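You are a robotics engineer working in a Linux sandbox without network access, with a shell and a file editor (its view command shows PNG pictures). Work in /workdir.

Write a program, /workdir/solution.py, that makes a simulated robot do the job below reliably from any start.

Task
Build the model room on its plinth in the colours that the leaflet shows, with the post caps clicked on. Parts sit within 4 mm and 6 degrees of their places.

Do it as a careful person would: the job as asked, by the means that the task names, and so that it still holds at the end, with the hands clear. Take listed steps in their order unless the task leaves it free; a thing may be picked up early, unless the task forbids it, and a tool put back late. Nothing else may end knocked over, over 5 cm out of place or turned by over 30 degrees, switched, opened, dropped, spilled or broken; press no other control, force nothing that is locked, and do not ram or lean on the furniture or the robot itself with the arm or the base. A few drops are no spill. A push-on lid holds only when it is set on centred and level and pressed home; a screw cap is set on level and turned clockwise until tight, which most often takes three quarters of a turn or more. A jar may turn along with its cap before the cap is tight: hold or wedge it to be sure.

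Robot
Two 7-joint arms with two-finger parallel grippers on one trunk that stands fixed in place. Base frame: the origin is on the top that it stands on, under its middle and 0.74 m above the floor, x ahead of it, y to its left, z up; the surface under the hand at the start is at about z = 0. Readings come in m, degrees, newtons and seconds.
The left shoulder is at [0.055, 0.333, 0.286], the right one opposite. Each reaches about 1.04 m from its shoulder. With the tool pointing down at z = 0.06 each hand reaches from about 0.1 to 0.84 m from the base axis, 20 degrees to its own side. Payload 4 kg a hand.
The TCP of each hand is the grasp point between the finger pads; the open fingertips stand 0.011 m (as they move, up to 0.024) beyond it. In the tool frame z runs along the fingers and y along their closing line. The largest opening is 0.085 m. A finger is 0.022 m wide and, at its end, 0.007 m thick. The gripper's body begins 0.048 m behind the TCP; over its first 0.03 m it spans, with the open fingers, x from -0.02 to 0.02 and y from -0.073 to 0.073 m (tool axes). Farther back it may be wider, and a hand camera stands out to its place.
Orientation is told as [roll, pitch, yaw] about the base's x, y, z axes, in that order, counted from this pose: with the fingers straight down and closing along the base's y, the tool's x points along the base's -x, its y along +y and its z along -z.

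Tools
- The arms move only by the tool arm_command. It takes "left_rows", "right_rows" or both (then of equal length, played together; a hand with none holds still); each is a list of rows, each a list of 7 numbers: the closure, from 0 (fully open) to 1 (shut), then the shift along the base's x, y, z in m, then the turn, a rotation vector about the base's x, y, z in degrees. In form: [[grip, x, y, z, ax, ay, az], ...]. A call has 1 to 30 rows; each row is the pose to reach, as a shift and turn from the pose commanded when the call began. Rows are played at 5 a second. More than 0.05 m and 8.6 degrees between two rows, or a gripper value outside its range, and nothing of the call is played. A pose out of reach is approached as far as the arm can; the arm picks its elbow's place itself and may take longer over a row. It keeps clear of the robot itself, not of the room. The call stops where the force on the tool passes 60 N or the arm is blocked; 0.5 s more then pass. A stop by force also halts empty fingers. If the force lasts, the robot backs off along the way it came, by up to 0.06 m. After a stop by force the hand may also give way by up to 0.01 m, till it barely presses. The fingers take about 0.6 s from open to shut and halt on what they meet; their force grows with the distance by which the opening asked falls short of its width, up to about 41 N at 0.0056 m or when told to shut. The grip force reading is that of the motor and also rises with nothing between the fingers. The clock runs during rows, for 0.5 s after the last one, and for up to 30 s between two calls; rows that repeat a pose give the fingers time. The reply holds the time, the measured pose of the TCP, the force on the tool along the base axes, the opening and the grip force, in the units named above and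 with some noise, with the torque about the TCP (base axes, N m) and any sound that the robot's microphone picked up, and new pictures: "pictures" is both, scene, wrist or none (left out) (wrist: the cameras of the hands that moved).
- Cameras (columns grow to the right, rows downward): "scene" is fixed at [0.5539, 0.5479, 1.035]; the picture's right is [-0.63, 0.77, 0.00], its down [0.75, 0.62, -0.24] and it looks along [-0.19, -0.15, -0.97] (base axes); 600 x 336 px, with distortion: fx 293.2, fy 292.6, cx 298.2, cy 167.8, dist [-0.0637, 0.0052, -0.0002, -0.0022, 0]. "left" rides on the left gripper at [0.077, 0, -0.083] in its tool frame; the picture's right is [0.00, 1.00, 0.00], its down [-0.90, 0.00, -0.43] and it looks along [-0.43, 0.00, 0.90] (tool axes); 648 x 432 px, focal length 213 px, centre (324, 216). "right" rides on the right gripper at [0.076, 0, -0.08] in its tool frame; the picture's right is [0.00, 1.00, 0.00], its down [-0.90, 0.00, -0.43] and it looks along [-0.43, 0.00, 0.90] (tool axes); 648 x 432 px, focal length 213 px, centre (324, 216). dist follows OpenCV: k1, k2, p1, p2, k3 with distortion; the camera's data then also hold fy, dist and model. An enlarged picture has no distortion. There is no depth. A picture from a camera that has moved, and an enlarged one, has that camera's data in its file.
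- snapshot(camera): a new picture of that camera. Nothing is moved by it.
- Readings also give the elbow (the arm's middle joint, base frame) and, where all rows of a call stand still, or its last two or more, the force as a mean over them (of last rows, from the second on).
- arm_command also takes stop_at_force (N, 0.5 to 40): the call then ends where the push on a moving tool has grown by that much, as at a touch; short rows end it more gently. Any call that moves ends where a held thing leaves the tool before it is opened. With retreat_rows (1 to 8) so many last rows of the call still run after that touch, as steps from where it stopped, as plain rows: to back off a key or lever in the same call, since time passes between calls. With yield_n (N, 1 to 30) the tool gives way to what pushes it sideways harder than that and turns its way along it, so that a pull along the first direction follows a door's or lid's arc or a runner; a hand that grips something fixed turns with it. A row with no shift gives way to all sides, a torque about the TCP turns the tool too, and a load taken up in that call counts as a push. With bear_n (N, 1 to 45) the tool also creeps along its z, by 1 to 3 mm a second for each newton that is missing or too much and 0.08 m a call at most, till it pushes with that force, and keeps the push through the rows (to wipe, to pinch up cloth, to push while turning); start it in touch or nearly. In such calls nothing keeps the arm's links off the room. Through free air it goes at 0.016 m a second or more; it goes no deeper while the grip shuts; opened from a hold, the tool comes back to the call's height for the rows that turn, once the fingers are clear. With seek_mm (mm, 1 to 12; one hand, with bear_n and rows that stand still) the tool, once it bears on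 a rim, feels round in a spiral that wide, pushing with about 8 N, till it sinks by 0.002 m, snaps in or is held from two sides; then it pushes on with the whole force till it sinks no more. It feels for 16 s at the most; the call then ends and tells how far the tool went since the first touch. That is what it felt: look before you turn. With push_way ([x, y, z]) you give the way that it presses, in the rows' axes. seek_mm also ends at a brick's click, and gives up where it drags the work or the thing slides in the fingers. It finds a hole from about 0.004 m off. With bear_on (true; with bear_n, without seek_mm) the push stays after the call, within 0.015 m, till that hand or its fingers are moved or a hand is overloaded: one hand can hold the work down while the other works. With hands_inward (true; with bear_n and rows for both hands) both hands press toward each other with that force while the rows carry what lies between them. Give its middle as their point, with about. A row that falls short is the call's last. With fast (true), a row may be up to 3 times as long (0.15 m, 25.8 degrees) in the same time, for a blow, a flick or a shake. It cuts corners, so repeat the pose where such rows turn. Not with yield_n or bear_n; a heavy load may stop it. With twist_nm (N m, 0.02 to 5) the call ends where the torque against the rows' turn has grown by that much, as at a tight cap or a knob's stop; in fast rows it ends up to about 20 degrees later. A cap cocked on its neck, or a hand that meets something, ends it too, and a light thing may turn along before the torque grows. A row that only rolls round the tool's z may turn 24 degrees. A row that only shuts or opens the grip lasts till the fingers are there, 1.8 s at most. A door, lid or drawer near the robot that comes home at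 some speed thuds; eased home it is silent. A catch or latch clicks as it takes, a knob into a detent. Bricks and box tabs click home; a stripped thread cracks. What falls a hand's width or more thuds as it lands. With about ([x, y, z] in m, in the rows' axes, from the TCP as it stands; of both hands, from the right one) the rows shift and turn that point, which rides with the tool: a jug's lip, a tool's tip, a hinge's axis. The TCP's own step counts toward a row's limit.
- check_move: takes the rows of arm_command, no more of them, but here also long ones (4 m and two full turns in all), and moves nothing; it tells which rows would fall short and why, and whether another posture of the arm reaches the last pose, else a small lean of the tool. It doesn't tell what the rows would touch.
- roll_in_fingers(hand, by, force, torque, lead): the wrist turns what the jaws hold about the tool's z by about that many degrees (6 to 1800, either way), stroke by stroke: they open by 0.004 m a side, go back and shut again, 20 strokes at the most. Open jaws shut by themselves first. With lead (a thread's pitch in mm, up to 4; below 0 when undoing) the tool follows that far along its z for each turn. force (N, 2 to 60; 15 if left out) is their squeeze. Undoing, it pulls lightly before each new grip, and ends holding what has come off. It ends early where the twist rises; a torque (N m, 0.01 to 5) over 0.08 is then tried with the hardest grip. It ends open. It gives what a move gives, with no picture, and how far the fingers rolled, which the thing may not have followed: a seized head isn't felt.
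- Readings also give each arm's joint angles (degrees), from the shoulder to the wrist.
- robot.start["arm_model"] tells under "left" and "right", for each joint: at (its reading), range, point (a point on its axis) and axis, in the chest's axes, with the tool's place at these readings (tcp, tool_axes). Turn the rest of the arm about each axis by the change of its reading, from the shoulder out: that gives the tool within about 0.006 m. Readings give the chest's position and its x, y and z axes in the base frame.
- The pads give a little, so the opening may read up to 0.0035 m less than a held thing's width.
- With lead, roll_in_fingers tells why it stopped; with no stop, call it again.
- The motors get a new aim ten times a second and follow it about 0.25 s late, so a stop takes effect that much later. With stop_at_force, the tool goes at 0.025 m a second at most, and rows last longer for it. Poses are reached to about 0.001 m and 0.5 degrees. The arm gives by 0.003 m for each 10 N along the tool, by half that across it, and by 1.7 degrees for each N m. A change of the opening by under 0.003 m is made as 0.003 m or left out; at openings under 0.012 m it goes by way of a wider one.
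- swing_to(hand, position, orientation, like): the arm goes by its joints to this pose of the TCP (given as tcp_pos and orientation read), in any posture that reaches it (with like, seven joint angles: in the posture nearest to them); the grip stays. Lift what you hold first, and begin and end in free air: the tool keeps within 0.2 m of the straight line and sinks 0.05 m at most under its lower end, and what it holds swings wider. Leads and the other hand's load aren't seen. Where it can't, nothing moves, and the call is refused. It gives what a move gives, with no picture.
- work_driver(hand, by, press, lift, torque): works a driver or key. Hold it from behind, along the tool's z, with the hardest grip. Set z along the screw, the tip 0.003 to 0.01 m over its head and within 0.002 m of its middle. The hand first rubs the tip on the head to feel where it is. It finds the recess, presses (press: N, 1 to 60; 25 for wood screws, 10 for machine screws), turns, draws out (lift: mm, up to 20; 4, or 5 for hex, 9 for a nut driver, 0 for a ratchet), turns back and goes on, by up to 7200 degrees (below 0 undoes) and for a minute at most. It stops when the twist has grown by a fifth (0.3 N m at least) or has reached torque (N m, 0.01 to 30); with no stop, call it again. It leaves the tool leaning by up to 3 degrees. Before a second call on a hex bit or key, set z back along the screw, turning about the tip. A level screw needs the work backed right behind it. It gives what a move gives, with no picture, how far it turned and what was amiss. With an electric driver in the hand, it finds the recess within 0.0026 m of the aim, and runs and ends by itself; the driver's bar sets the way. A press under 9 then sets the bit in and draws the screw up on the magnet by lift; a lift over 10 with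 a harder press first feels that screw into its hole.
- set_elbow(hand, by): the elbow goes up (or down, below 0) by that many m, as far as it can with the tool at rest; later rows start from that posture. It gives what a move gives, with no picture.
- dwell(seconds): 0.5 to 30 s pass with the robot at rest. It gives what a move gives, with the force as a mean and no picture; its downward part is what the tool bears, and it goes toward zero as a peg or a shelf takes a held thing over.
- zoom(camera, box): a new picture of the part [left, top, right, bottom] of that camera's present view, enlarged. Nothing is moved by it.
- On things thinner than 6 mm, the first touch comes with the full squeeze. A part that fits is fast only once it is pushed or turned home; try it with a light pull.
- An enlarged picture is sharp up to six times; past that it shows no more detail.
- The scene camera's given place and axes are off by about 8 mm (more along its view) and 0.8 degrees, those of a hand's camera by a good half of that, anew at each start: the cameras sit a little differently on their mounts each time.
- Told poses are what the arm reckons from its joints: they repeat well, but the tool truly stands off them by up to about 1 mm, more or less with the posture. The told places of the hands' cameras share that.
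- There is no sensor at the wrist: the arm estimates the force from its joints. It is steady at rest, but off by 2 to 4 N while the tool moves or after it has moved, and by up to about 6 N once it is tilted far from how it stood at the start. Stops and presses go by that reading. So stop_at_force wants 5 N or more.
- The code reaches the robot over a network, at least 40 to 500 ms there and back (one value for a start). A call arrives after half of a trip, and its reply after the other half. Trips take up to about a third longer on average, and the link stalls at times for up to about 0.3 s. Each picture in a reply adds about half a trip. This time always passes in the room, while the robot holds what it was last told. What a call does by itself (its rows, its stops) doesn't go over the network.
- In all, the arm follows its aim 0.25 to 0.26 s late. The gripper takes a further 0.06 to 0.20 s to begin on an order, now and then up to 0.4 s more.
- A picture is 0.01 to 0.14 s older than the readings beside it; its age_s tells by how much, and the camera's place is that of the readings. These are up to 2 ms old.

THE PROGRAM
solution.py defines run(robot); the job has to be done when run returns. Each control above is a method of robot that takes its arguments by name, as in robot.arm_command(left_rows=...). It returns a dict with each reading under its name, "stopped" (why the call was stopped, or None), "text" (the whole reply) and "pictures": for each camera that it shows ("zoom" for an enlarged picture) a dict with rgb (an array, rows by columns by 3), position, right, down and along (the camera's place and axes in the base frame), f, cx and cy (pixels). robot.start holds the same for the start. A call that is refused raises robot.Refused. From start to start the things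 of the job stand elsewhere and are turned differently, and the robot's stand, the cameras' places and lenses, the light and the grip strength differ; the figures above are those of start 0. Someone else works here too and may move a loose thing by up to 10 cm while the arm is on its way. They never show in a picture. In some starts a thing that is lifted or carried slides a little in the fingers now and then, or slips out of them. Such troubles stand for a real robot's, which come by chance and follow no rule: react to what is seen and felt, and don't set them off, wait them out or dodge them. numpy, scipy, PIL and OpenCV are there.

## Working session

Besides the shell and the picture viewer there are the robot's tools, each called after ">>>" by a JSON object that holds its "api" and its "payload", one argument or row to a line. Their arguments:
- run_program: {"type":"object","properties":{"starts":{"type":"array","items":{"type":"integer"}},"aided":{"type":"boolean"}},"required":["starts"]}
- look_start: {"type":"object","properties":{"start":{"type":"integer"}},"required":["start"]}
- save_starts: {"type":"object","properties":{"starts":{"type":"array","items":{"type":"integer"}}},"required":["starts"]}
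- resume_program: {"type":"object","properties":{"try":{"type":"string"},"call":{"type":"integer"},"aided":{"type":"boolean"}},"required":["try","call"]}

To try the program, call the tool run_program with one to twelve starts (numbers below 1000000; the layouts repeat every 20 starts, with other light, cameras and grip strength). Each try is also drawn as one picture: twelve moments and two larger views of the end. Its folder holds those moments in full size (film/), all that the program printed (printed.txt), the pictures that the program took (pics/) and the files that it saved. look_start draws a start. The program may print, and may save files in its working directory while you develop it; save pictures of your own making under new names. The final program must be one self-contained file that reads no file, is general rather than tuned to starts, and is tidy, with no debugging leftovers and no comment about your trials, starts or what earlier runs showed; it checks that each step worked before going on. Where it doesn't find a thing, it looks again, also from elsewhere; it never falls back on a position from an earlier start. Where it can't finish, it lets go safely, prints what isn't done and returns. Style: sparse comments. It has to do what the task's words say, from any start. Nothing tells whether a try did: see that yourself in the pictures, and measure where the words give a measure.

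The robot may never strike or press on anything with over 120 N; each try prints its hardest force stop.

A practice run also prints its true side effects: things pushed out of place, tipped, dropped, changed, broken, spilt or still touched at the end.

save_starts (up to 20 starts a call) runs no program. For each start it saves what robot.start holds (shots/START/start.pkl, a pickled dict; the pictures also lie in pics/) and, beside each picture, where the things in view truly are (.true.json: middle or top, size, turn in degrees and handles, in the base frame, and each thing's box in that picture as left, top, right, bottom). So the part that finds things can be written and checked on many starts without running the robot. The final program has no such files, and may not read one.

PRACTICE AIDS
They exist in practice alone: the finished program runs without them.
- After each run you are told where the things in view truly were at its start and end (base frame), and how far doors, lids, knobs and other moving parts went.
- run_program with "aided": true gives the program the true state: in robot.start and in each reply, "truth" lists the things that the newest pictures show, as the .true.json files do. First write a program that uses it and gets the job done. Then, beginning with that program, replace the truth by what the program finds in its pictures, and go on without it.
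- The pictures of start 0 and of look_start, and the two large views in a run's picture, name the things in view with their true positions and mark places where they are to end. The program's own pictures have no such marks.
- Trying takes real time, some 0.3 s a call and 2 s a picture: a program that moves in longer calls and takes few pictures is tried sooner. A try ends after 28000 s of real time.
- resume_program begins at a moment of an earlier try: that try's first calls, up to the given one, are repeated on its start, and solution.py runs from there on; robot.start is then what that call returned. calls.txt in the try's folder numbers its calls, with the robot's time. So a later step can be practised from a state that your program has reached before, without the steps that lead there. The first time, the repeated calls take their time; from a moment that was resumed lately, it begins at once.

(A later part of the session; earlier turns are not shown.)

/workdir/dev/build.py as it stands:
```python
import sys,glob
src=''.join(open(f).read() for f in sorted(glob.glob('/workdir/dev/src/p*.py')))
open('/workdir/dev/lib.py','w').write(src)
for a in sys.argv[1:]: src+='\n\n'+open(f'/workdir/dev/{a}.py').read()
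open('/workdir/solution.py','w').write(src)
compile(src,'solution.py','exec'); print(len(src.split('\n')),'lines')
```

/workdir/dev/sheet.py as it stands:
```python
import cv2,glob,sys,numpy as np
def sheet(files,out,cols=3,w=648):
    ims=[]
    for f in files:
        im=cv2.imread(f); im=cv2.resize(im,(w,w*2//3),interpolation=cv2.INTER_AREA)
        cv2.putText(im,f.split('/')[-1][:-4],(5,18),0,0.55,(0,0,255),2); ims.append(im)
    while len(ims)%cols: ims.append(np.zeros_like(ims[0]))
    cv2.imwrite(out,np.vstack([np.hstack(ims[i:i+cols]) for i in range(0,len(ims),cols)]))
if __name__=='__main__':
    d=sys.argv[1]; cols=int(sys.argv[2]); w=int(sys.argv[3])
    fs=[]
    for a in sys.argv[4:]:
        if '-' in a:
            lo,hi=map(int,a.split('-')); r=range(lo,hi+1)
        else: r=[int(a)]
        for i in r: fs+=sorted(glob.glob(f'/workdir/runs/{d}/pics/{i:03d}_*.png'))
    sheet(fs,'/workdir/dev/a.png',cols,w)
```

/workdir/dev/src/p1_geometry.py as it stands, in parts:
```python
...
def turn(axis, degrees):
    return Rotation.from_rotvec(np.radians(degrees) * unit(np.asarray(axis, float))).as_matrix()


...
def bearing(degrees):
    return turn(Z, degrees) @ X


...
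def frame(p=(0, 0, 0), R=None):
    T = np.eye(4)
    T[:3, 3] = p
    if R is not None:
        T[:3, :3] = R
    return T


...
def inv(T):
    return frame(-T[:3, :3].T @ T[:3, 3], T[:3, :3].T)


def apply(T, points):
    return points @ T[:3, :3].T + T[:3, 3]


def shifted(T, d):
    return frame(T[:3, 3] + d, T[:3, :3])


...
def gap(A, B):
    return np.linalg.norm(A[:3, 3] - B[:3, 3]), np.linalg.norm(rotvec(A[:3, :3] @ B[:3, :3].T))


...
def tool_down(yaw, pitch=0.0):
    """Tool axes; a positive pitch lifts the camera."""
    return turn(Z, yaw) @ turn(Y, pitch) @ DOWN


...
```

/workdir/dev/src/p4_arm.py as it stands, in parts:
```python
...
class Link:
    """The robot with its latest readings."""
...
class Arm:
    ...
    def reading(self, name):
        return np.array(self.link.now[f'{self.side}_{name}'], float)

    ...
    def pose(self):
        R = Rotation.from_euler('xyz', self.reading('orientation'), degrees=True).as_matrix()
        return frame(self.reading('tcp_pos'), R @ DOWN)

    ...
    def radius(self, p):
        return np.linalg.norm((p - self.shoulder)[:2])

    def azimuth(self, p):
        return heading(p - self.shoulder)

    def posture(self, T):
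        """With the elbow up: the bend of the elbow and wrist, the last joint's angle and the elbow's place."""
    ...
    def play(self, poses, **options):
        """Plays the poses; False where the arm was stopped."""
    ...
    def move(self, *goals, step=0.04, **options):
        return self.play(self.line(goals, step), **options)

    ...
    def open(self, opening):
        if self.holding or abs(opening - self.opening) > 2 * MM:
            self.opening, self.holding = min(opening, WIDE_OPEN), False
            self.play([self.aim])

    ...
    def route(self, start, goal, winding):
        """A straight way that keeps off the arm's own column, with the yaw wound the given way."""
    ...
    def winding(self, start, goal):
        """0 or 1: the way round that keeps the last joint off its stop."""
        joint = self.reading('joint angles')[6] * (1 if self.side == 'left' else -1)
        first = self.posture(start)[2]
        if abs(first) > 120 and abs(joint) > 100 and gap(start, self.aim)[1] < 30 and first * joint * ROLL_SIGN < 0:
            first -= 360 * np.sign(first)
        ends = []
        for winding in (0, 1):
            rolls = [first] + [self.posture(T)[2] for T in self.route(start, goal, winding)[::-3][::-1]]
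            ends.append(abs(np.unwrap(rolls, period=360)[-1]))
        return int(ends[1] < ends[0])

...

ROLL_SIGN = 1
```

```bash
cd /workdir && python3 - <<'E'
import re
p='dev/src/p4_arm.py'
s=open(p).read()
s=s.replace(" * ROLL_SIGN < 0"," < 0").replace("\n\nROLL_SIGN = 1\n","").rstrip()+"\n"
s=s.replace("ROLL_SIGN = 1","").rstrip()+"\n"
open(p,'w').write(s)
E
cat > dev/collect.py <<'E'
import pickle
def run(robot):
    link = Link(robot)
    log = open('log.txt','w')
    arms = [Arm(link, s) for s in ('left','right')]
    plinth = np.array([t for t in robot.start['truth'] if t['name']=='model plinth'][0]['centre'])
    arm, other = sorted(arms, key=lambda a: a.radius(plinth))
    shots=[]
    def go(a, goal):
        a.play(a.route(a.aim, goal, a.winding(a.aim, goal)))
        print(a.side, np.round(a.pose[:3,3],3), np.round(gap(a.pose,goal),4), a.reading('joint angles'), np.round(a.posture(goal)[:3]), a.link.now['stopped'], file=log, flush=True)
    def zoom(a, P, k, tag):
        pic = robot.start['pictures'][a.side]
        if k==1:
            r=robot.snapshot(camera=a.side); p=r['pictures'][a.side]
        else:
            q = apply(inv(a.pose@a.camera.mount), P)
            u,v = pic['cx']+pic['f']*q[0]/q[2], pic['cy']+pic['f']*q[1]/q[2]
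            w,h=648/k,432/k
            l,t=int(np.clip(u-w/2,0,648-w)),int(np.clip(v-h/2,0,432-h))
            r=robot.zoom(camera=a.side, box=[l,t,int(l+w),int(t+h)]); p=r['pictures']['zoom']
        p={kk:vv for kk,vv in p.items() if kk!='rgb'}
        shots.append(dict(tag=tag,tool=a.pose,width=a.width,pic=p,truth=r.get('truth'),side=a.side))
    az=other.azimuth(other.aim[:3,3])
    go(other, frame(other.shoulder*[1,1,0]+[.3,0,.33], turn(Z,-az)@other.aim[:3,:3]))
    az, r = arm.azimuth(plinth), arm.radius(plinth)
    base=arm.shoulder*[1,1,0]
    for i,d in enumerate((-135,-45,45,135)):
        g=frame(base+max(r,.24)*bearing(az)+.2*Z, tool_down(az+180+d))
        if i==0: go(arm, shifted(g,.06*Z))
        go(arm,g); zoom(arm, plinth, 2, 'cal')
    arm.move(shifted(arm.aim,.05*Z))
    for i,d in enumerate(range(-54,55,18)):
        rr = max(.34,r+.1) if i%2==0 else max(.26,r)
        g=frame(base+rr*bearing(az+d)+.25*Z, tool_down(az+d+180))
        go(arm,g); zoom(arm,None,1,'wide'); zoom(arm, g[:3,3]*[1,1,0]+.02*bearing(az+d), 2, 'near')
    r=robot.check_move(**{arm.side+'_rows':[[0,0,0,-.05,0,0,0],[0,.9,0,0,0,0,0],[0,-arm.aim[0,3]+0.02,-arm.aim[1,3],0,0,0,0]]})
    print({k:v for k,v in r.items() if k not in('truth','pictures')},file=log,flush=True)
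    r=robot.check_move(**{arm.side+'_rows':[[0,0,0,-.05,0,0,0]]})
    print({k:v for k,v in r.items() if k not in('truth','pictures')},file=log,flush=True)
    pickle.dump(dict(shots=shots,start={k:v for k,v in robot.start.items() if k!='pictures'}),open('meta.pkl','wb'))
E
python3 dev/build.py collect
```

```text
568 lines
```

>>> {"api": "run_program", "payload": {
  "starts": [1],
  "aided": true
}}

```text
start 1: the program ran to its end; ended at 46 s after 36 calls; force stops 0; side effects: none; picture: runs/011_start1/film.png
truly, at the start (base frame, m): model plinth middle [0.246, 0.408, 0.011], turned -180.0 degrees; grooved post middle [0.17, 0.214, 0.085], turned -90.0 degrees; grooved post middle [0.17, 0.16, 0.085], turned -90.0 degrees; grooved post middle [0.17, 0.106, 0.085], turned -90.0 degrees; green dado panel middle [0.031, 0.638, 0.029], turned -86.0 degrees; blue dado panel middle [-0.013, 0.635, 0.029], turned -86.0 degrees; dado rail middle [0.055, 0.16, 0.015], turned -90.0 degrees; dado rail middle [0.01, 0.16, 0.015], turned -90.0 degrees; yellow window wall middle [0.162, 0.647, 0.042], turned -86.0 degrees; pink clock wall middle [0.074, 0.641, 0.042], turned -86.0 degrees; post cap middle [0.11, 0.216, 0.017], turned -90.0 degrees; teal t-shirt middle [0.383, 0.6, 0.032], its own corners (two of the hem, then the upper outer ends) [[0.304, 0.595, 0.001], [0.376, 0.604, 0.001], [0.432, 0.501, 0.001], [0.328, 0.676, 0.001]], the middle of its top edge [0.467, 0.577, 0.005], 20% lying open; folded teal t-shirt middle [0.33, 0.025, 0.031], turned -89.0 degrees; folded teal t-shirt middle [0.34, 0.029, 0.01], turned -91.0 degrees; leaflet middle [0.647, 0.355, 0.133], turned -92.0 degrees; roller sleeve middle [0.325, -0.175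, 0.051], turned -90.0 degrees
truly, at the end (base frame, m): model plinth middle [0.246, 0.408, 0.011], turned -180.0 degrees; grooved post middle [0.17, 0.214, 0.085], turned -90.0 degrees; grooved post middle [0.17, 0.16, 0.085], turned -90.0 degrees; grooved post middle [0.17, 0.106, 0.085], turned -90.0 degrees; green dado panel middle [0.031, 0.638, 0.029], turned -86.0 degrees; blue dado panel middle [-0.013, 0.635, 0.029], turned -86.0 degrees; dado rail middle [0.055, 0.16, 0.015], turned -90.0 degrees; dado rail middle [0.01, 0.16, 0.015], turned -90.0 degrees; yellow window wall middle [0.162, 0.647, 0.042], turned -86.0 degrees; pink clock wall middle [0.074, 0.641, 0.042], turned -86.0 degrees; post cap middle [0.11, 0.216, 0.017], turned -90.0 degrees; post cap middle [0.126, 0.15, 0.017], turned -70.0 degrees; grey window wall middle [0.118, 0.644, 0.042], turned -86.0 degrees; roller frame middle [0.362, -0.39, 0.093], turned 0.0 degrees; wall panel rack middle [0.074, 0.641, 0.01], turned -86.0 degrees; pump barrel middle [0.26, 0.85, 0.048], turned -90.0 degrees
```

```bash
cd /workdir && cat runs/011_start1/log.txt; ls runs/011_start1/pics | tr '\n' ' '; python3 dev/sheet.py 011_start1 3 648 1-12
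```

```text
right [ 0.361 -0.329  0.33 ] [0.0016 0.2821] [ 20.   -1.3  19.6 103.6   0.5  77.8 128.3] [ 103.   78. -129.] None
left [0.281 0.423 0.26 ] [0.0002 0.103 ] [ -1.   -7.   19.6 122.    2.7  64.6 131.6] [121.  65. 135.] None
left [0.282 0.423 0.2  ] [0.0005 0.2018] [ -1.7  -1.2  21.1 129.9   0.7  51.3 134.4] [129.  51. 135.] None
left [0.282 0.423 0.2  ] [3.000e-04 3.094e-01] [ -4.2  -1.2  18.9 130.    0.3  51.2  44.9] [129.  51.  45.] None
left [0.282 0.423 0.199] [0.0007 0.4367] [ -6.4  -1.2  16.7 130.1   0.3  50.9 -45.2] [129.  51. -45.] None
left [0.282 0.423 0.2  ] [0.0004 0.3172] [  -8.6   -0.9   14.7  129.7    0.    51.4 -134.4] [ 129.   51. -135.] None
left [0.351 0.153 0.25 ] [0.0006 0.103 ] [ 24.3   8.5  -7.6 108.5   1.2  63.1  -1.1] [109.  63.   0.] None
left [0.313 0.27  0.25 ] [0.0004 0.2018] [ 13.8  -2.7   0.7 120.4   0.   62.1   0. ] [120.  62.   0.] None
left [0.399 0.358 0.25 ] [2.000e-04 2.752e-01] [  4.    8.   10.4 109.1  -1.6  63.1   2. ] [109.  63.   0.] None
left [0.299 0.431 0.25 ] [0.0009 0.4307] [ -4.5  -3.4  18.1 121.    0.8  62.   -0.6] [120.  62.   0.] None
left [0.317 0.552 0.25 ] [0.0008 0.3009] [-15.9   8.4  28.7 109.6  -4.3  63.1   5.8] [109.  63.   0.] None
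left [0.195 0.552 0.25 ] [0.0004 0.284 ] [-22.3  -4.   34.8 121.1   2.6  62.4  -3. ] [120.  62.   0.] None
left [0.139 0.66  0.25 ] [0.001  0.4304] [-36.6   9.7  47.2 109.9  -8.2  64.   10.7] [109.  63.   0.] None
{'stopped': None, 'text': 'left hand would fall short: row 2, 3 (row 2: joint 4 at its end (1 is at the shoulder); short by 0.372 m and 0.0 degrees; no clear posture reaches the last pose from here)', 'left hand would fall short': 'row 2, 3 (row 2: joint 4 at its end (1 is at the shoulder); short by 0.372 m and 0.0 degrees; no clear posture reaches the last pose from here)'}
{'stopped': None, 'text': 'every row is in reach', 'every row is in reach': ''}
000_left.json 000_left.png 000_right.json 000_right.png 000_scene.json 000_scene.png 007_zoom.json 007_zoom.png 009_zoom.json 009_zoom.png 012_zoom.json 012_zoom.png 014_zoom.json 014_zoom.png 019_left.json 019_left.png 020_zoom.json 020_zoom.png 022_left.json 022_left.png 023_zoom.json 023_zoom.png 026_left.json 026_left.png 027_zoom.json 027_zoom.png 029_left.json 029_left.png 030_zoom.json 030_zoom.png 032_left.json 032_left.png 033_zoom.json 033_zoom.png 036_left.json 036_left.png 037_zoom.json 037_zoom.png 039_left.json 039_left.png 040_zoom.json 040_zoom.png 
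```

View /workdir/dev/a.png

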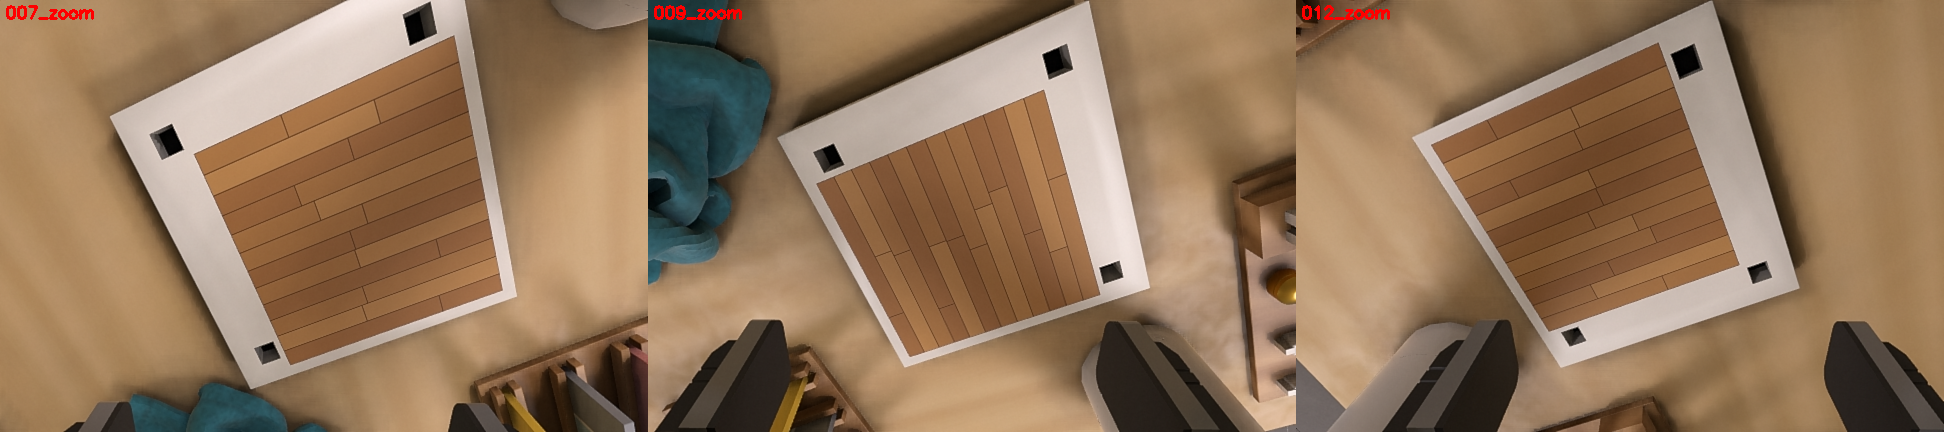

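>>> {"api": "run_program", "payload": {
  "starts": [200,202,205,206,208,209,210,211,212,213,214,215],
  "aided": true
}}

```text
start 200: the program ran to its end; ended at 46 s after 36 calls; force stops 0; side effects: none; picture: runs/012_start200/film.png
truly, at the start (base frame, m): model plinth middle [0.314, 0.338, 0.011], turned -12.0 degrees; grooved post middle [0.33, 0.536, 0.085], turned 90.0 degrees; grooved post middle [0.33, 0.59, 0.085], turned 90.0 degrees; grooved post middle [0.33, 0.644, 0.085], turned 90.0 degrees; green dado panel middle [0.442, 0.068, 0.029], turned 75.0 degrees; blue dado panel middle [0.484, 0.057, 0.029], turned 75.0 degrees; dado rail middle [0.445, 0.59, 0.015], turned 90.0 degrees; dado rail middle [0.49, 0.59, 0.015], turned 90.0 degrees; yellow window wall middle [0.314, 0.101, 0.042], turned 75.0 degrees; pink clock wall middle [0.399, 0.079, 0.042], turned 75.0 degrees; post cap middle [0.375, 0.536, 0.017], turned -103.0 degrees; post cap middle [0.29, 0.503, 0.009], turned -59.0 degrees; post cap middle [0.39, 0.646, 0.017], turned 90.0 degrees; grey window wall middle [0.357, 0.09, 0.042], turned 75.0 degrees; wall panel rack middle [0.399, 0.079, 0.01], turned 75.0 degrees; post rack middle [0.405, 0.59, 0.014], turned 90.0 degrees
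truly, at the end (base frame, m): model plinth middle [0.314, 0.338, 0.011], turned -12.0 degrees; grooved post middle [0.33, 0.536, 0.085], turned 90.0 degrees; grooved post middle [0.33, 0.59, 0.085], turned 90.0 degrees; grooved post middle [0.33, 0.644, 0.085], turned 90.0 degrees; green dado panel middle [0.442, 0.068, 0.029], turned 75.0 degrees; blue dado panel middle [0.484, 0.057, 0.029], turned 75.0 degrees; dado rail middle [0.445, 0.59, 0.015], turned 90.0 degrees; dado rail middle [0.49, 0.59, 0.015], turned 90.0 degrees; yellow window wall middle [0.314, 0.101, 0.042], turned 75.0 degrees; pink clock wall middle [0.399, 0.079, 0.042], turned 75.0 degrees; post cap middle [0.375, 0.536, 0.017], turned -103.0 degrees; post cap middle [0.29, 0.503, 0.009], turned -59.0 degrees; post cap middle [0.39, 0.646, 0.017], turned 90.0 degrees; folded teal t-shirt middle [0.17, 0.725, 0.031], turned 91.0 degrees; post rack middle [0.405, 0.59, 0.014], turned 90.0 degrees; folded teal t-shirt middle [0.16, 0.721, 0.01], turned 89.0 degrees

start 202: the program ran to its end; ended at 42 s after 36 calls; force stops 0; side effects: none; picture: runs/012_start202/film.png
truly, at the start (base frame, m): model plinth middle [0.366, 0.348, 0.011], turned 12.0 degrees; grooved post middle [0.28, 0.536, 0.085], turned 90.0 degrees; grooved post middle [0.28, 0.59, 0.085], turned 90.0 degrees; grooved post middle [0.28, 0.644, 0.085], turned 90.0 degrees; green dado panel middle [0.414, 0.063, 0.029], turned 84.0 degrees; blue dado panel middle [0.457, 0.059, 0.029], turned 84.0 degrees; dado rail middle [0.395, 0.59, 0.015], turned 90.0 degrees; dado rail middle [0.485, 0.57, 0.006], turned 81.0 degrees; yellow window wall middle [0.282, 0.077, 0.042], turned 84.0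 degrees; pink clock wall middle [0.37, 0.068, 0.042], turned 84.0 degrees; post cap middle [0.357, 0.519, 0.017], turned -91.0 degrees; post cap middle [0.34, 0.59, 0.017], turned 90.0 degrees; post cap middle [0.458, 0.684, 0.009], turned 87.0 degrees; folded teal t-shirt middle [0.12, 0.725, 0.031], turned 91.0 degrees; roller sleeve middle [0.125, 0.925, 0.051], turned 90.0 degrees; folded teal t-shirt middle [0.11, 0.721, 0.01], turned 89.0 degrees
truly, at the end (base frame, m): model plinth middle [0.366, 0.348, 0.011], turned 12.0 degrees; grooved post middle [0.28, 0.536, 0.085], turned 90.0 degrees; grooved post middle [0.28, 0.59, 0.085], turned 90.0 degrees; grooved post middle [0.28, 0.644, 0.085], turned 90.0 degrees; green dado panel middle [0.414, 0.063, 0.029], turned 84.0 degrees; blue dado panel middle [0.457, 0.059, 0.029], turned 84.0 degrees; dado rail middle [0.395, 0.59, 0.015], turned 90.0 degrees; dado rail middle [0.485, 0.57, 0.006], turned 81.0 degrees; yellow window wall middle [0.282, 0.077, 0.042], turned 84.0 degrees; pink clock wall middle [0.37, 0.068, 0.042], turned 84.0 degrees; post cap middle [0.357, 0.519, 0.017], turned -91.0 degrees; post cap middle [0.34, 0.59, 0.017], turned 90.0 degrees; post cap middle [0.458, 0.684, 0.009], turned 87.0 degrees; post rack middle [0.355, 0.59, 0.014], turned 90.0 degrees; folded teal t-shirt middle [0.12, 0.725, 0.031], turned 91.0 degrees; folded teal t-shirt middle [0.11, 0.721, 0.01], turned 89.0 degrees

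start 205: the program ran to its end; ended at 46 s after 36 calls; force stops 0; side effects: none; picture: runs/012_start205/film.png
truly, at the start (base frame, m): model plinth middle [0.307, 0.333, 0.011], turned -178.0 degrees; grooved post middle [0.283, 0.544, 0.085], turned 85.0 degrees; grooved post middle [0.288, 0.598, 0.085], turned 85.0 degrees; grooved post middle [0.292, 0.652, 0.085], turned 85.0 degrees; green dado panel middle [0.365, 0.119, 0.029], turned 122.0 degrees; blue dado panel middle [0.403, 0.142, 0.029], turned 122.0 degrees; dado rail middle [0.402, 0.589, 0.015], turned 85.0 degrees; dado rail middle [0.447, 0.585, 0.015], turned 85.0 degrees; yellow window wall middle [0.253, 0.05, 0.042], turned 122.0 degrees; pink clock wall middle [0.328, 0.096, 0.042], turned 122.0 degrees; post cap middle [0.343, 0.538, 0.017], turned 85.0 degrees; post cap middle [0.347, 0.593, 0.017], turned 85.0 degrees; post cap middle [0.352, 0.649, 0.017], turned 85.0 degrees; grey window wall middle [0.29, 0.073, 0.042], turned 122.0 degrees; wall panel rack middle [0.328, 0.096, 0.01], turned 122.0 degrees; post rack middle [0.362, 0.592, 0.014], turned 85.0 degrees
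truly, at the end (base frame, m): model plinth middle [0.307, 0.333, 0.011], turned -178.0 degrees; grooved post middle [0.283, 0.544, 0.085], turned 85.0 degrees; grooved post middle [0.288, 0.598, 0.085], turned 85.0 degrees; grooved post middle [0.292, 0.652, 0.085], turned 85.0 degrees; green dado panel middle [0.365, 0.119, 0.029], turned 122.0 degrees; blue dado panel middle [0.403, 0.142, 0.029], turned 122.0 degrees; dado rail middle [0.402, 0.589, 0.015], turned 85.0 degrees; dado rail middle [0.447, 0.585, 0.015], turned 85.0 degrees; yellow window wall middle [0.253, 0.05, 0.042], turned 122.0 degrees; pink clock wall middle [0.328, 0.096, 0.042], turned 122.0 degrees; post cap middle [0.343, 0.538, 0.017], turned 85.0 degrees; post cap middle [0.347, 0.593, 0.017], turned 85.0 degrees; post cap middle [0.352, 0.649, 0.017], turned 85.0 degrees; post rack middle [0.362, 0.592, 0.014], turned 85.0 degrees; folded teal t-shirt middle [0.12, 0.725, 0.031], turned 91.0 degrees; folded teal t-shirt middle [0.11, 0.721, 0.01], turned 89.0 degrees

start 206: the program ran to its end; ended at 43 s after 36 calls; force stops 0; side effects: none; picture: runs/012_start206/film.png
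truly, at the start (base frame, m): model plinth middle [0.322, 0.36, 0.011], turned 155.0 degrees; grooved post middle [0.293, 0.552, 0.085], turned 83.0 degrees; grooved post middle [0.3, 0.605, 0.085], turned 83.0 degrees; grooved post middle [0.307, 0.659, 0.085], turned 83.0 degrees; green dado panel middle [0.401, 0.108, 0.029], turned 109.0 degrees; blue dado panel middle [0.442, 0.122, 0.029], turned 109.0 degrees; dado rail middle [0.42, 0.635, 0.015], turned 83.0 degrees; dado rail middle [0.459, 0.585, 0.015], turned 83.0 degrees; yellow window wall middle [0.276, 0.065, 0.042], turned 109.0 degrees; pink clock wall middle [0.359, 0.094, 0.042], turned 109.0 degrees; post cap middle [0.378, 0.602, 0.017], turned 83.0 degrees; post cap middle [0.404, 0.536, 0.017], turned -43.0 degrees; post cap middle [0.367, 0.653, 0.017], turned 83.0 degrees; folded teal t-shirt middle [0.12, 0.725, 0.031], turned 91.0 degrees; grey window wall middle [0.317, 0.08, 0.042], turned 109.0 degrees; roller sleeve middle [0.125, 0.925, 0.051], turned 90.0 degrees
truly, at the end (base frame, m): model plinth middle [0.322, 0.36, 0.011], turned 155.0 degrees; grooved post middle [0.293, 0.552, 0.085], turned 83.0 degrees; grooved post middle [0.3, 0.605, 0.085], turned 83.0 degrees; grooved post middle [0.307, 0.659, 0.085], turned 83.0 degrees; green dado panel middle [0.401, 0.108, 0.029], turned 109.0 degrees; blue dado panel middle [0.442, 0.122, 0.029], turned 109.0 degrees; dado rail middle [0.42, 0.635, 0.015], turned 83.0 degrees; dado rail middle [0.459, 0.585, 0.015], turned 83.0 degrees; yellow window wall middle [0.276, 0.065, 0.042], turned 109.0 degrees; pink clock wall middle [0.359, 0.094, 0.042], turned 109.0 degrees; post cap middle [0.378, 0.602, 0.017], turned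 83.0 degrees; post cap middle [0.404, 0.536, 0.017], turned -43.0 degrees; post cap middle [0.367, 0.653, 0.017], turned 83.0 degrees; folded teal t-shirt middle [0.12, 0.725, 0.031], turned 91.0 degrees; post rack middle [0.374, 0.596, 0.014], turned 83.0 degrees; folded teal t-shirt middle [0.11, 0.721, 0.01], turned 89.0 degrees

start 208: the program ran to its end; ended at 45 s after 36 calls; force stops 0; side effects: none; picture: runs/012_start208/film.png
truly, at the start (base frame, m): model plinth middle [0.345, 0.358, 0.011], turned -119.0 degrees; grooved post middle [0.28, 0.536, 0.085], turned 90.0 degrees; grooved post middle [0.28, 0.59, 0.085], turned 90.0 degrees; grooved post middle [0.28, 0.644, 0.085], turned 90.0 degrees; green dado panel middle [0.377, 0.083, 0.029], turned 99.0 degrees; blue dado panel middle [0.42, 0.09, 0.029], turned 99.0 degrees; dado rail middle [0.395, 0.59, 0.015], turned 90.0 degrees; dado rail middle [0.44, 0.59, 0.015], turned 90.0 degrees; yellow window wall middle [0.246, 0.061, 0.042], turned 99.0 degrees; pink clock wall middle [0.333, 0.075, 0.042], turned 99.0 degrees; post cap middle [0.354, 0.55, 0.017], turned -11.0 degrees; post cap middle [0.34, 0.59, 0.017], turned 90.0 degrees; post cap middle [0.335, 0.684, 0.009], turned -44.0 degrees; folded teal t-shirt middle [0.12, 0.725, 0.031], turned 91.0 degrees; roller sleeve middle [0.125, 0.925, 0.051], turned 90.0 degrees; folded teal t-shirt middle [0.11, 0.721, 0.01], turned 89.0 degrees
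truly, at the end (base frame, m): model plinth middle [0.345, 0.358, 0.011], turned -119.0 degrees; grooved post middle [0.28, 0.536, 0.085], turned 90.0 degrees; grooved post middle [0.28, 0.59, 0.085], turned 90.0 degrees; grooved post middle [0.28, 0.644, 0.085], turned 90.0 degrees; green dado panel middle [0.377, 0.083, 0.029], turned 99.0 degrees; blue dado panel middle [0.42, 0.09, 0.029], turned 99.0 degrees; dado rail middle [0.395, 0.59, 0.015], turned 90.0 degrees; dado rail middle [0.44, 0.59, 0.015], turned 90.0 degrees; yellow window wall middle [0.246, 0.061, 0.042], turned 99.0 degrees; pink clock wall middle [0.333, 0.075, 0.042], turned 99.0 degrees; post cap middle [0.354, 0.55, 0.017], turned -11.0 degrees; post cap middle [0.34, 0.59, 0.017], turned 90.0 degrees; post cap middle [0.335, 0.684, 0.009], turned -44.0 degrees; post rack middle [0.355, 0.59, 0.014], turned 90.0 degrees; folded teal t-shirt middle [0.12, 0.725, 0.031], turned 91.0 degrees; folded teal t-shirt middle [0.11, 0.721, 0.01], turned 89.0 degrees

start 209: the program ran to its end; ended at 50 s after 36 calls; force stops 0; side effects: none; picture: runs/012_start209/film.png
truly, at the start (base frame, m): model plinth middle [0.328, 0.334, 0.011], turned 167.0 degrees; grooved post middle [0.28, 0.536, 0.085], turned 90.0 degrees; grooved post middle [0.28, 0.59, 0.085], turned 90.0 degrees; grooved post middle [0.28, 0.644, 0.085], turned 90.0 degrees; green dado panel middle [0.405, 0.056, 0.029], turned 80.0 degrees; blue dado panel middle [0.449, 0.048, 0.029], turned 80.0 degrees; dado rail middle [0.395, 0.59, 0.015], turned 90.0 degrees; dado rail middle [0.44, 0.59, 0.015], turned 90.0 degrees; yellow window wall middle [0.275, 0.079, 0.042], turned 80.0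 degrees; pink clock wall middle [0.362, 0.064, 0.042], turned 80.0 degrees; post cap middle [0.331, 0.716, 0.009], turned -48.0 degrees; post cap middle [0.389, 0.741, 0.009], turned -179.0 degrees; post cap middle [0.351, 0.625, 0.017], turned 14.0 degrees; grey window wall middle [0.319, 0.072, 0.042], turned 80.0 degrees; wall panel rack middle [0.362, 0.064, 0.01], turned 80.0 degrees; folded teal t-shirt middle [0.12, 0.725, 0.031], turned 91.0 degrees
truly, at the end (base frame, m): model plinth middle [0.328, 0.334, 0.011], turned 167.0 degrees; grooved post middle [0.28, 0.536, 0.085], turned 90.0 degrees; grooved post middle [0.28, 0.59, 0.085], turned 90.0 degrees; grooved post middle [0.28, 0.644, 0.085], turned 90.0 degrees; green dado panel middle [0.405, 0.056, 0.029], turned 80.0 degrees; blue dado panel middle [0.449, 0.048, 0.029], turned 80.0 degrees; dado rail middle [0.395, 0.59, 0.015], turned 90.0 degrees; dado rail middle [0.44, 0.59, 0.015], turned 90.0 degrees; yellow window wall middle [0.275, 0.079, 0.042], turned 80.0 degrees; pink clock wall middle [0.362, 0.064, 0.042], turned 80.0 degrees; post cap middle [0.331, 0.716, 0.009], turned -48.0 degrees; post cap middle [0.389, 0.741, 0.009], turned -179.0 degrees; post cap middle [0.351, 0.625, 0.017], turned 14.0 degrees; post rack middle [0.355, 0.59, 0.014], turned 90.0 degrees; folded teal t-shirt middle [0.12, 0.725, 0.031], turned 91.0 degrees; folded teal t-shirt middle [0.11, 0.721, 0.01], turned 89.0 degrees

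start 210: the program ran to its end; ended at 39 s after 35 calls; force stops 0; side effects: none; picture: runs/012_start210/film.png
truly, at the start (base frame, m): model plinth middle [0.394, -0.337, 0.011], turned -18.0 degrees; grooved post middle [0.38, -0.164, 0.085], turned 90.0 degrees; grooved post middle [0.38, -0.11, 0.085], turned 90.0 degrees; grooved post middle [0.38, -0.056, 0.085], turned 90.0 degrees; green dado panel middle [0.514, -0.578, 0.029], turned 101.0 degrees; blue dado panel middle [0.557, -0.57, 0.029], turned 101.0 degrees; dado rail middle [0.495, -0.11, 0.015], turned 90.0 degrees; dado rail middle [0.54, -0.11, 0.015], turned 90.0 degrees; yellow window wall middle [0.385, -0.602, 0.042], turned 101.0 degrees; pink clock wall middle [0.471, -0.586, 0.042], turned 101.0 degrees; post cap middle [0.422, -0.169, 0.017], turned 162.0 degrees; post cap middle [0.455, -0.113, 0.017], turned -31.0 degrees; post cap middle [0.425, -0.054, 0.017], turned -50.0 degrees; grey window wall middle [0.428, -0.594, 0.042], turned 101.0 degrees; wall panel rack middle [0.471, -0.586, 0.01], turned 101.0 degrees; post rack middle [0.455, -0.11, 0.014], turned 90.0 degrees
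truly, at the end (base frame, m): model plinth middle [0.394, -0.337, 0.011], turned -18.0 degrees; grooved post middle [0.38, -0.164, 0.085], turned 90.0 degrees; grooved post middle [0.38, -0.11, 0.085], turned 90.0 degrees; grooved post middle [0.38, -0.056, 0.085], turned 90.0 degrees; green dado panel middle [0.514, -0.578, 0.029], turned 101.0 degrees; blue dado panel middle [0.557, -0.57, 0.029], turned 101.0 degrees; dado rail middle [0.495, -0.11, 0.015], turned 90.0 degrees; dado rail middle [0.54, -0.11, 0.015], turned 90.0 degrees; yellow window wall middle [0.385, -0.602, 0.042], turned 101.0 degrees; pink clock wall middle [0.471, -0.586, 0.042], turned 101.0 degrees; post cap middle [0.422, -0.169, 0.017], turned 162.0 degrees; post cap middle [0.455, -0.113, 0.017], turned -31.0 degrees; post cap middle [0.425, -0.054, 0.017], turned -50.0 degrees; folded teal t-shirt middle [0.22, 0.025, 0.031], turned 91.0 degrees; folded teal t-shirt middle [0.21, 0.021, 0.01], turned 89.0 degrees; post rack middle [0.455, -0.11, 0.014], turned 90.0 degrees

start 211: the program ran to its end; ended at 47 s after 36 calls; force stops 0; side effects: none; picture: runs/012_start211/film.png
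truly, at the start (base frame, m): model plinth middle [0.396, 0.329, 0.011], turned -79.0 degrees; grooved post middle [0.28, 0.536, 0.085], turned 90.0 degrees; grooved post middle [0.28, 0.59, 0.085], turned 90.0 degrees; grooved post middle [0.28, 0.644, 0.085], turned 90.0 degrees; green dado panel middle [0.377, 0.072, 0.029], turned 86.0 degrees; blue dado panel middle [0.421, 0.069, 0.029], turned 86.0 degrees; dado rail middle [0.395, 0.59, 0.015], turned 90.0 degrees; dado rail middle [0.478, 0.523, 0.006], turned -94.0 degrees; yellow window wall middle [0.245, 0.081, 0.042], turned 86.0 degrees; pink clock wall middle [0.333, 0.075, 0.042], turned 86.0 degrees; post cap middle [0.237, 0.554, 0.011], turned 82.0 degrees; post cap middle [0.316, 0.593, 0.017], turned 90.0 degrees; post cap middle [0.35, 0.549, 0.017], turned 145.0 degrees; grey window wall middle [0.289, 0.078, 0.042], turned 86.0 degrees; wall panel rack middle [0.333, 0.075, 0.01], turned 86.0 degrees; post rack middle [0.355, 0.59, 0.014], turned 90.0 degrees
truly, at the end (base frame, m): model plinth middle [0.396, 0.329, 0.011], turned -79.0 degrees; grooved post middle [0.28, 0.536, 0.085], turned 90.0 degrees; grooved post middle [0.28, 0.59, 0.085], turned 90.0 degrees; grooved post middle [0.28, 0.644, 0.085], turned 90.0 degrees; blue dado panel middle [0.421, 0.069, 0.029], turned 86.0 degrees; dado rail middle [0.395, 0.59, 0.015], turned 90.0 degrees; dado rail middle [0.478, 0.523, 0.006], turned -94.0 degrees; pink clock wall middle [0.333, 0.075, 0.042], turned 86.0 degrees; post cap middle [0.237, 0.554, 0.011], turned 82.0 degrees; post cap middle [0.316, 0.593, 0.017], turned 90.0 degrees; post cap middle [0.35, 0.549, 0.017], turned 145.0 degrees; post rack middle [0.355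, 0.59, 0.014], turned 90.0 degrees; folded teal t-shirt middle [0.12, 0.725, 0.031], turned 91.0 degrees; folded teal t-shirt middle [0.11, 0.721, 0.01], turned 89.0 degrees; dose collar middle [0.23, -0.255, 0.007], turned 90.0 degrees; roller sleeve middle [0.125, 0.925, 0.051], turned 90.0 degrees

start 212: the program ran to its end; ended at 53 s after 36 calls; force stops 0; side effects: none; picture: runs/012_start212/film.png
truly, at the start (base frame, m): model plinth middle [0.33, 0.376, 0.011], turned 90.0 degrees; grooved post middle [0.28, 0.536, 0.085], turned 90.0 degrees; grooved post middle [0.28, 0.59, 0.085], turned 90.0 degrees; grooved post middle [0.28, 0.644, 0.085], turned 90.0 degrees; green dado panel middle [0.362, 0.08, 0.029], turned 58.0 degrees; blue dado panel middle [0.399, 0.056, 0.029], turned 58.0 degrees; dado rail middle [0.395, 0.59, 0.015], turned 90.0 degrees; dado rail middle [0.458, 0.514, 0.015], turned 83.0 degrees; yellow window wall middle [0.249, 0.149, 0.042], turned 58.0 degrees; pink clock wall middle [0.324, 0.103, 0.042], turned 58.0 degrees; post cap middle [0.34, 0.534, 0.017], turned 90.0 degrees; post cap middle [0.34, 0.59, 0.017], turned 90.0 degrees; post cap middle [0.237, 0.57, 0.009], turned 110.0 degrees; post rack middle [0.355, 0.59, 0.014], turned 90.0 degrees; grey window wall middle [0.287, 0.126, 0.042], turned 58.0 degrees; wall panel rack middle [0.324, 0.103, 0.01], turned 58.0 degrees
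truly, at the end (base frame, m): model plinth middle [0.33, 0.376, 0.011], turned 90.0 degrees; grooved post middle [0.28, 0.536, 0.085], turned 90.0 degrees; grooved post middle [0.28, 0.59, 0.085], turned 90.0 degrees; grooved post middle [0.28, 0.644, 0.085], turned 90.0 degrees; green dado panel middle [0.362, 0.08, 0.029], turned 58.0 degrees; blue dado panel middle [0.399, 0.056, 0.029], turned 58.0 degrees; dado rail middle [0.395, 0.59, 0.015], turned 90.0 degrees; dado rail middle [0.458, 0.514, 0.015], turned 83.0 degrees; yellow window wall middle [0.249, 0.149, 0.042], turned 58.0 degrees; pink clock wall middle [0.324, 0.103, 0.042], turned 58.0 degrees; post cap middle [0.34, 0.534, 0.017], turned 90.0 degrees; post cap middle [0.34, 0.59, 0.017], turned 90.0 degrees; post cap middle [0.237, 0.57, 0.009], turned 110.0 degrees; folded teal t-shirt middle [0.12, 0.725, 0.031], turned 91.0 degrees; folded teal t-shirt middle [0.11, 0.721, 0.01], turned 89.0 degrees; post rack middle [0.355, 0.59, 0.014], turned 90.0 degrees

start 213: the program ran to its end; ended at 53 s after 36 calls; force stops 0; side effects: none; picture: runs/012_start213/film.png
truly, at the start (base frame, m): model plinth middle [0.342, 0.341, 0.011], turned 88.0 degrees; grooved post middle [0.28, 0.536, 0.085], turned 90.0 degrees; grooved post middle [0.28, 0.59, 0.085], turned 90.0 degrees; grooved post middle [0.28, 0.644, 0.085], turned 90.0 degrees; green dado panel middle [0.39, 0.107, 0.029], turned 90.0 degrees; blue dado panel middle [0.434, 0.107, 0.029], turned 90.0 degrees; dado rail middle [0.395, 0.497, 0.007], turned 180.0 degrees; dado rail middle [0.479, 0.673, 0.006], turned 85.0 degrees; yellow window wall middle [0.258, 0.106, 0.042], turned 90.0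 degrees; pink clock wall middle [0.346, 0.107, 0.042], turned 90.0 degrees; post cap middle [0.34, 0.534, 0.017], turned 90.0 degrees; post cap middle [0.473, 0.567, 0.009], turned 137.0 degrees; post cap middle [0.34, 0.646, 0.017], turned 90.0 degrees; grey window wall middle [0.302, 0.107, 0.042], turned 90.0 degrees; wall panel rack middle [0.346, 0.107, 0.01], turned 90.0 degrees; post rack middle [0.355, 0.59, 0.014], turned 90.0 degrees
truly, at the end (base frame, m): model plinth middle [0.342, 0.341, 0.011], turned 88.0 degrees; grooved post middle [0.28, 0.536, 0.085], turned 90.0 degrees; grooved post middle [0.28, 0.59, 0.085], turned 90.0 degrees; grooved post middle [0.28, 0.644, 0.085], turned 90.0 degrees; green dado panel middle [0.39, 0.107, 0.029], turned 90.0 degrees; blue dado panel middle [0.434, 0.107, 0.029], turned 90.0 degrees; dado rail middle [0.395, 0.497, 0.007], turned 180.0 degrees; dado rail middle [0.479, 0.673, 0.006], turned 85.0 degrees; yellow window wall middle [0.258, 0.106, 0.042], turned 90.0 degrees; pink clock wall middle [0.346, 0.107, 0.042], turned 90.0 degrees; post cap middle [0.34, 0.534, 0.017], turned 90.0 degrees; post cap middle [0.473, 0.567, 0.009], turned 137.0 degrees; post cap middle [0.34, 0.646, 0.017], turned 90.0 degrees; post rack middle [0.355, 0.59, 0.014], turned 90.0 degrees; folded teal t-shirt middle [0.12, 0.725, 0.031], turned 91.0 degrees; folded teal t-shirt middle [0.11, 0.721, 0.01], turned 89.0 degrees

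start 214: the program ran to its end; ended at 42 s after 36 calls; force stops 0; side effects: none; picture: runs/012_start214/film.png
truly, at the start (base frame, m): model plinth middle [0.397, 0.373, 0.011], turned 86.0 degrees; grooved post middle [0.28, 0.536, 0.085], turned 90.0 degrees; grooved post middle [0.28, 0.59, 0.085], turned 90.0 degrees; grooved post middle [0.28, 0.644, 0.085], turned 90.0 degrees; green dado panel middle [0.372, 0.101, 0.029], turned 82.0 degrees; blue dado panel middle [0.416, 0.095, 0.029], turned 82.0 degrees; dado rail middle [0.395, 0.59, 0.015], turned 90.0 degrees; dado rail middle [0.44, 0.59, 0.015], turned 90.0 degrees; yellow window wall middle [0.241, 0.119, 0.042], turned 82.0 degrees; pink clock wall middle [0.328, 0.107, 0.042], turned 82.0 degrees; post cap middle [0.353, 0.655, 0.017], turned -64.0 degrees; post cap middle [0.24, 0.526, 0.013], turned -97.0 degrees; post cap middle [0.359, 0.587, 0.017], turned 161.0 degrees; folded teal t-shirt middle [0.12, 0.725, 0.031], turned 91.0 degrees; roller sleeve middle [0.125, 0.925, 0.051], turned 90.0 degrees; grey window wall middle [0.285, 0.113, 0.042], turned 82.0 degrees
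truly, at the end (base frame, m): model plinth middle [0.397, 0.373, 0.011], turned 86.0 degrees; grooved post middle [0.28, 0.536, 0.085], turned 90.0 degrees; grooved post middle [0.28, 0.59, 0.085], turned 90.0 degrees; grooved post middle [0.28, 0.644, 0.085], turned 90.0 degrees; green dado panel middle [0.372, 0.101, 0.029], turned 82.0 degrees; blue dado panel middle [0.416, 0.095, 0.029], turned 82.0 degrees; dado rail middle [0.395, 0.59, 0.015], turned 90.0 degrees; dado rail middle [0.44, 0.59, 0.015], turned 90.0 degrees; yellow window wall middle [0.241, 0.119, 0.042], turned 82.0 degrees; post cap middle [0.353, 0.655, 0.017], turned -64.0 degrees; post cap middle [0.24, 0.526, 0.013], turned -97.0 degrees; post cap middle [0.359, 0.587, 0.017], turned 161.0 degrees; folded teal t-shirt middle [0.12, 0.725, 0.031], turned 91.0 degrees; post rack middle [0.355, 0.59, 0.014], turned 90.0 degrees; folded teal t-shirt middle [0.11, 0.721, 0.01], turned 89.0 degrees; roller sleeve middle [0.125, 0.925, 0.051], turned 90.0 degrees

start 215: the program ran to its end; ended at 58 s after 36 calls; force stops 0; side effects: none; picture: runs/012_start215/film.png
truly, at the start (base frame, m): model plinth middle [0.263, 0.347, 0.011], turned 11.0 degrees; grooved post middle [0.28, 0.536, 0.085], turned 90.0 degrees; grooved post middle [0.28, 0.59, 0.085], turned 90.0 degrees; grooved post middle [0.28, 0.644, 0.085], turned 90.0 degrees; green dado panel middle [0.367, 0.103, 0.029], turned 72.0 degrees; blue dado panel middle [0.409, 0.089, 0.029], turned 72.0 degrees; dado rail middle [0.395, 0.59, 0.015], turned 90.0 degrees; dado rail middle [0.44, 0.59, 0.015], turned 90.0 degrees; yellow window wall middle [0.242, 0.143, 0.042], turned 72.0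 degrees; pink clock wall middle [0.325, 0.116, 0.042], turned 72.0 degrees; post cap middle [0.34, 0.534, 0.017], turned 90.0 degrees; post cap middle [0.34, 0.59, 0.017], turned 90.0 degrees; post cap middle [0.271, 0.497, 0.009], turned 93.0 degrees; grey window wall middle [0.284, 0.13, 0.042], turned 72.0 degrees; wall panel rack middle [0.325, 0.116, 0.01], turned 72.0 degrees; post rack middle [0.355, 0.59, 0.014], turned 90.0 degrees
truly, at the end (base frame, m): model plinth middle [0.263, 0.347, 0.011], turned 11.0 degrees; grooved post middle [0.28, 0.536, 0.085], turned 90.0 degrees; grooved post middle [0.28, 0.59, 0.085], turned 90.0 degrees; grooved post middle [0.28, 0.644, 0.085], turned 90.0 degrees; green dado panel middle [0.367, 0.103, 0.029], turned 72.0 degrees; blue dado panel middle [0.409, 0.089, 0.029], turned 72.0 degrees; dado rail middle [0.395, 0.59, 0.015], turned 90.0 degrees; dado rail middle [0.44, 0.59, 0.015], turned 90.0 degrees; yellow window wall middle [0.242, 0.143, 0.042], turned 72.0 degrees; pink clock wall middle [0.325, 0.116, 0.042], turned 72.0 degrees; post cap middle [0.34, 0.534, 0.017], turned 90.0 degrees; post cap middle [0.34, 0.59, 0.017], turned 90.0 degrees; post cap middle [0.271, 0.497, 0.009], turned 93.0 degrees; post rack middle [0.355, 0.59, 0.014], turned 90.0 degrees; folded teal t-shirt middle [0.12, 0.725, 0.031], turned 91.0 degrees; folded teal t-shirt middle [0.11, 0.721, 0.01], turned 89.0 degrees
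```

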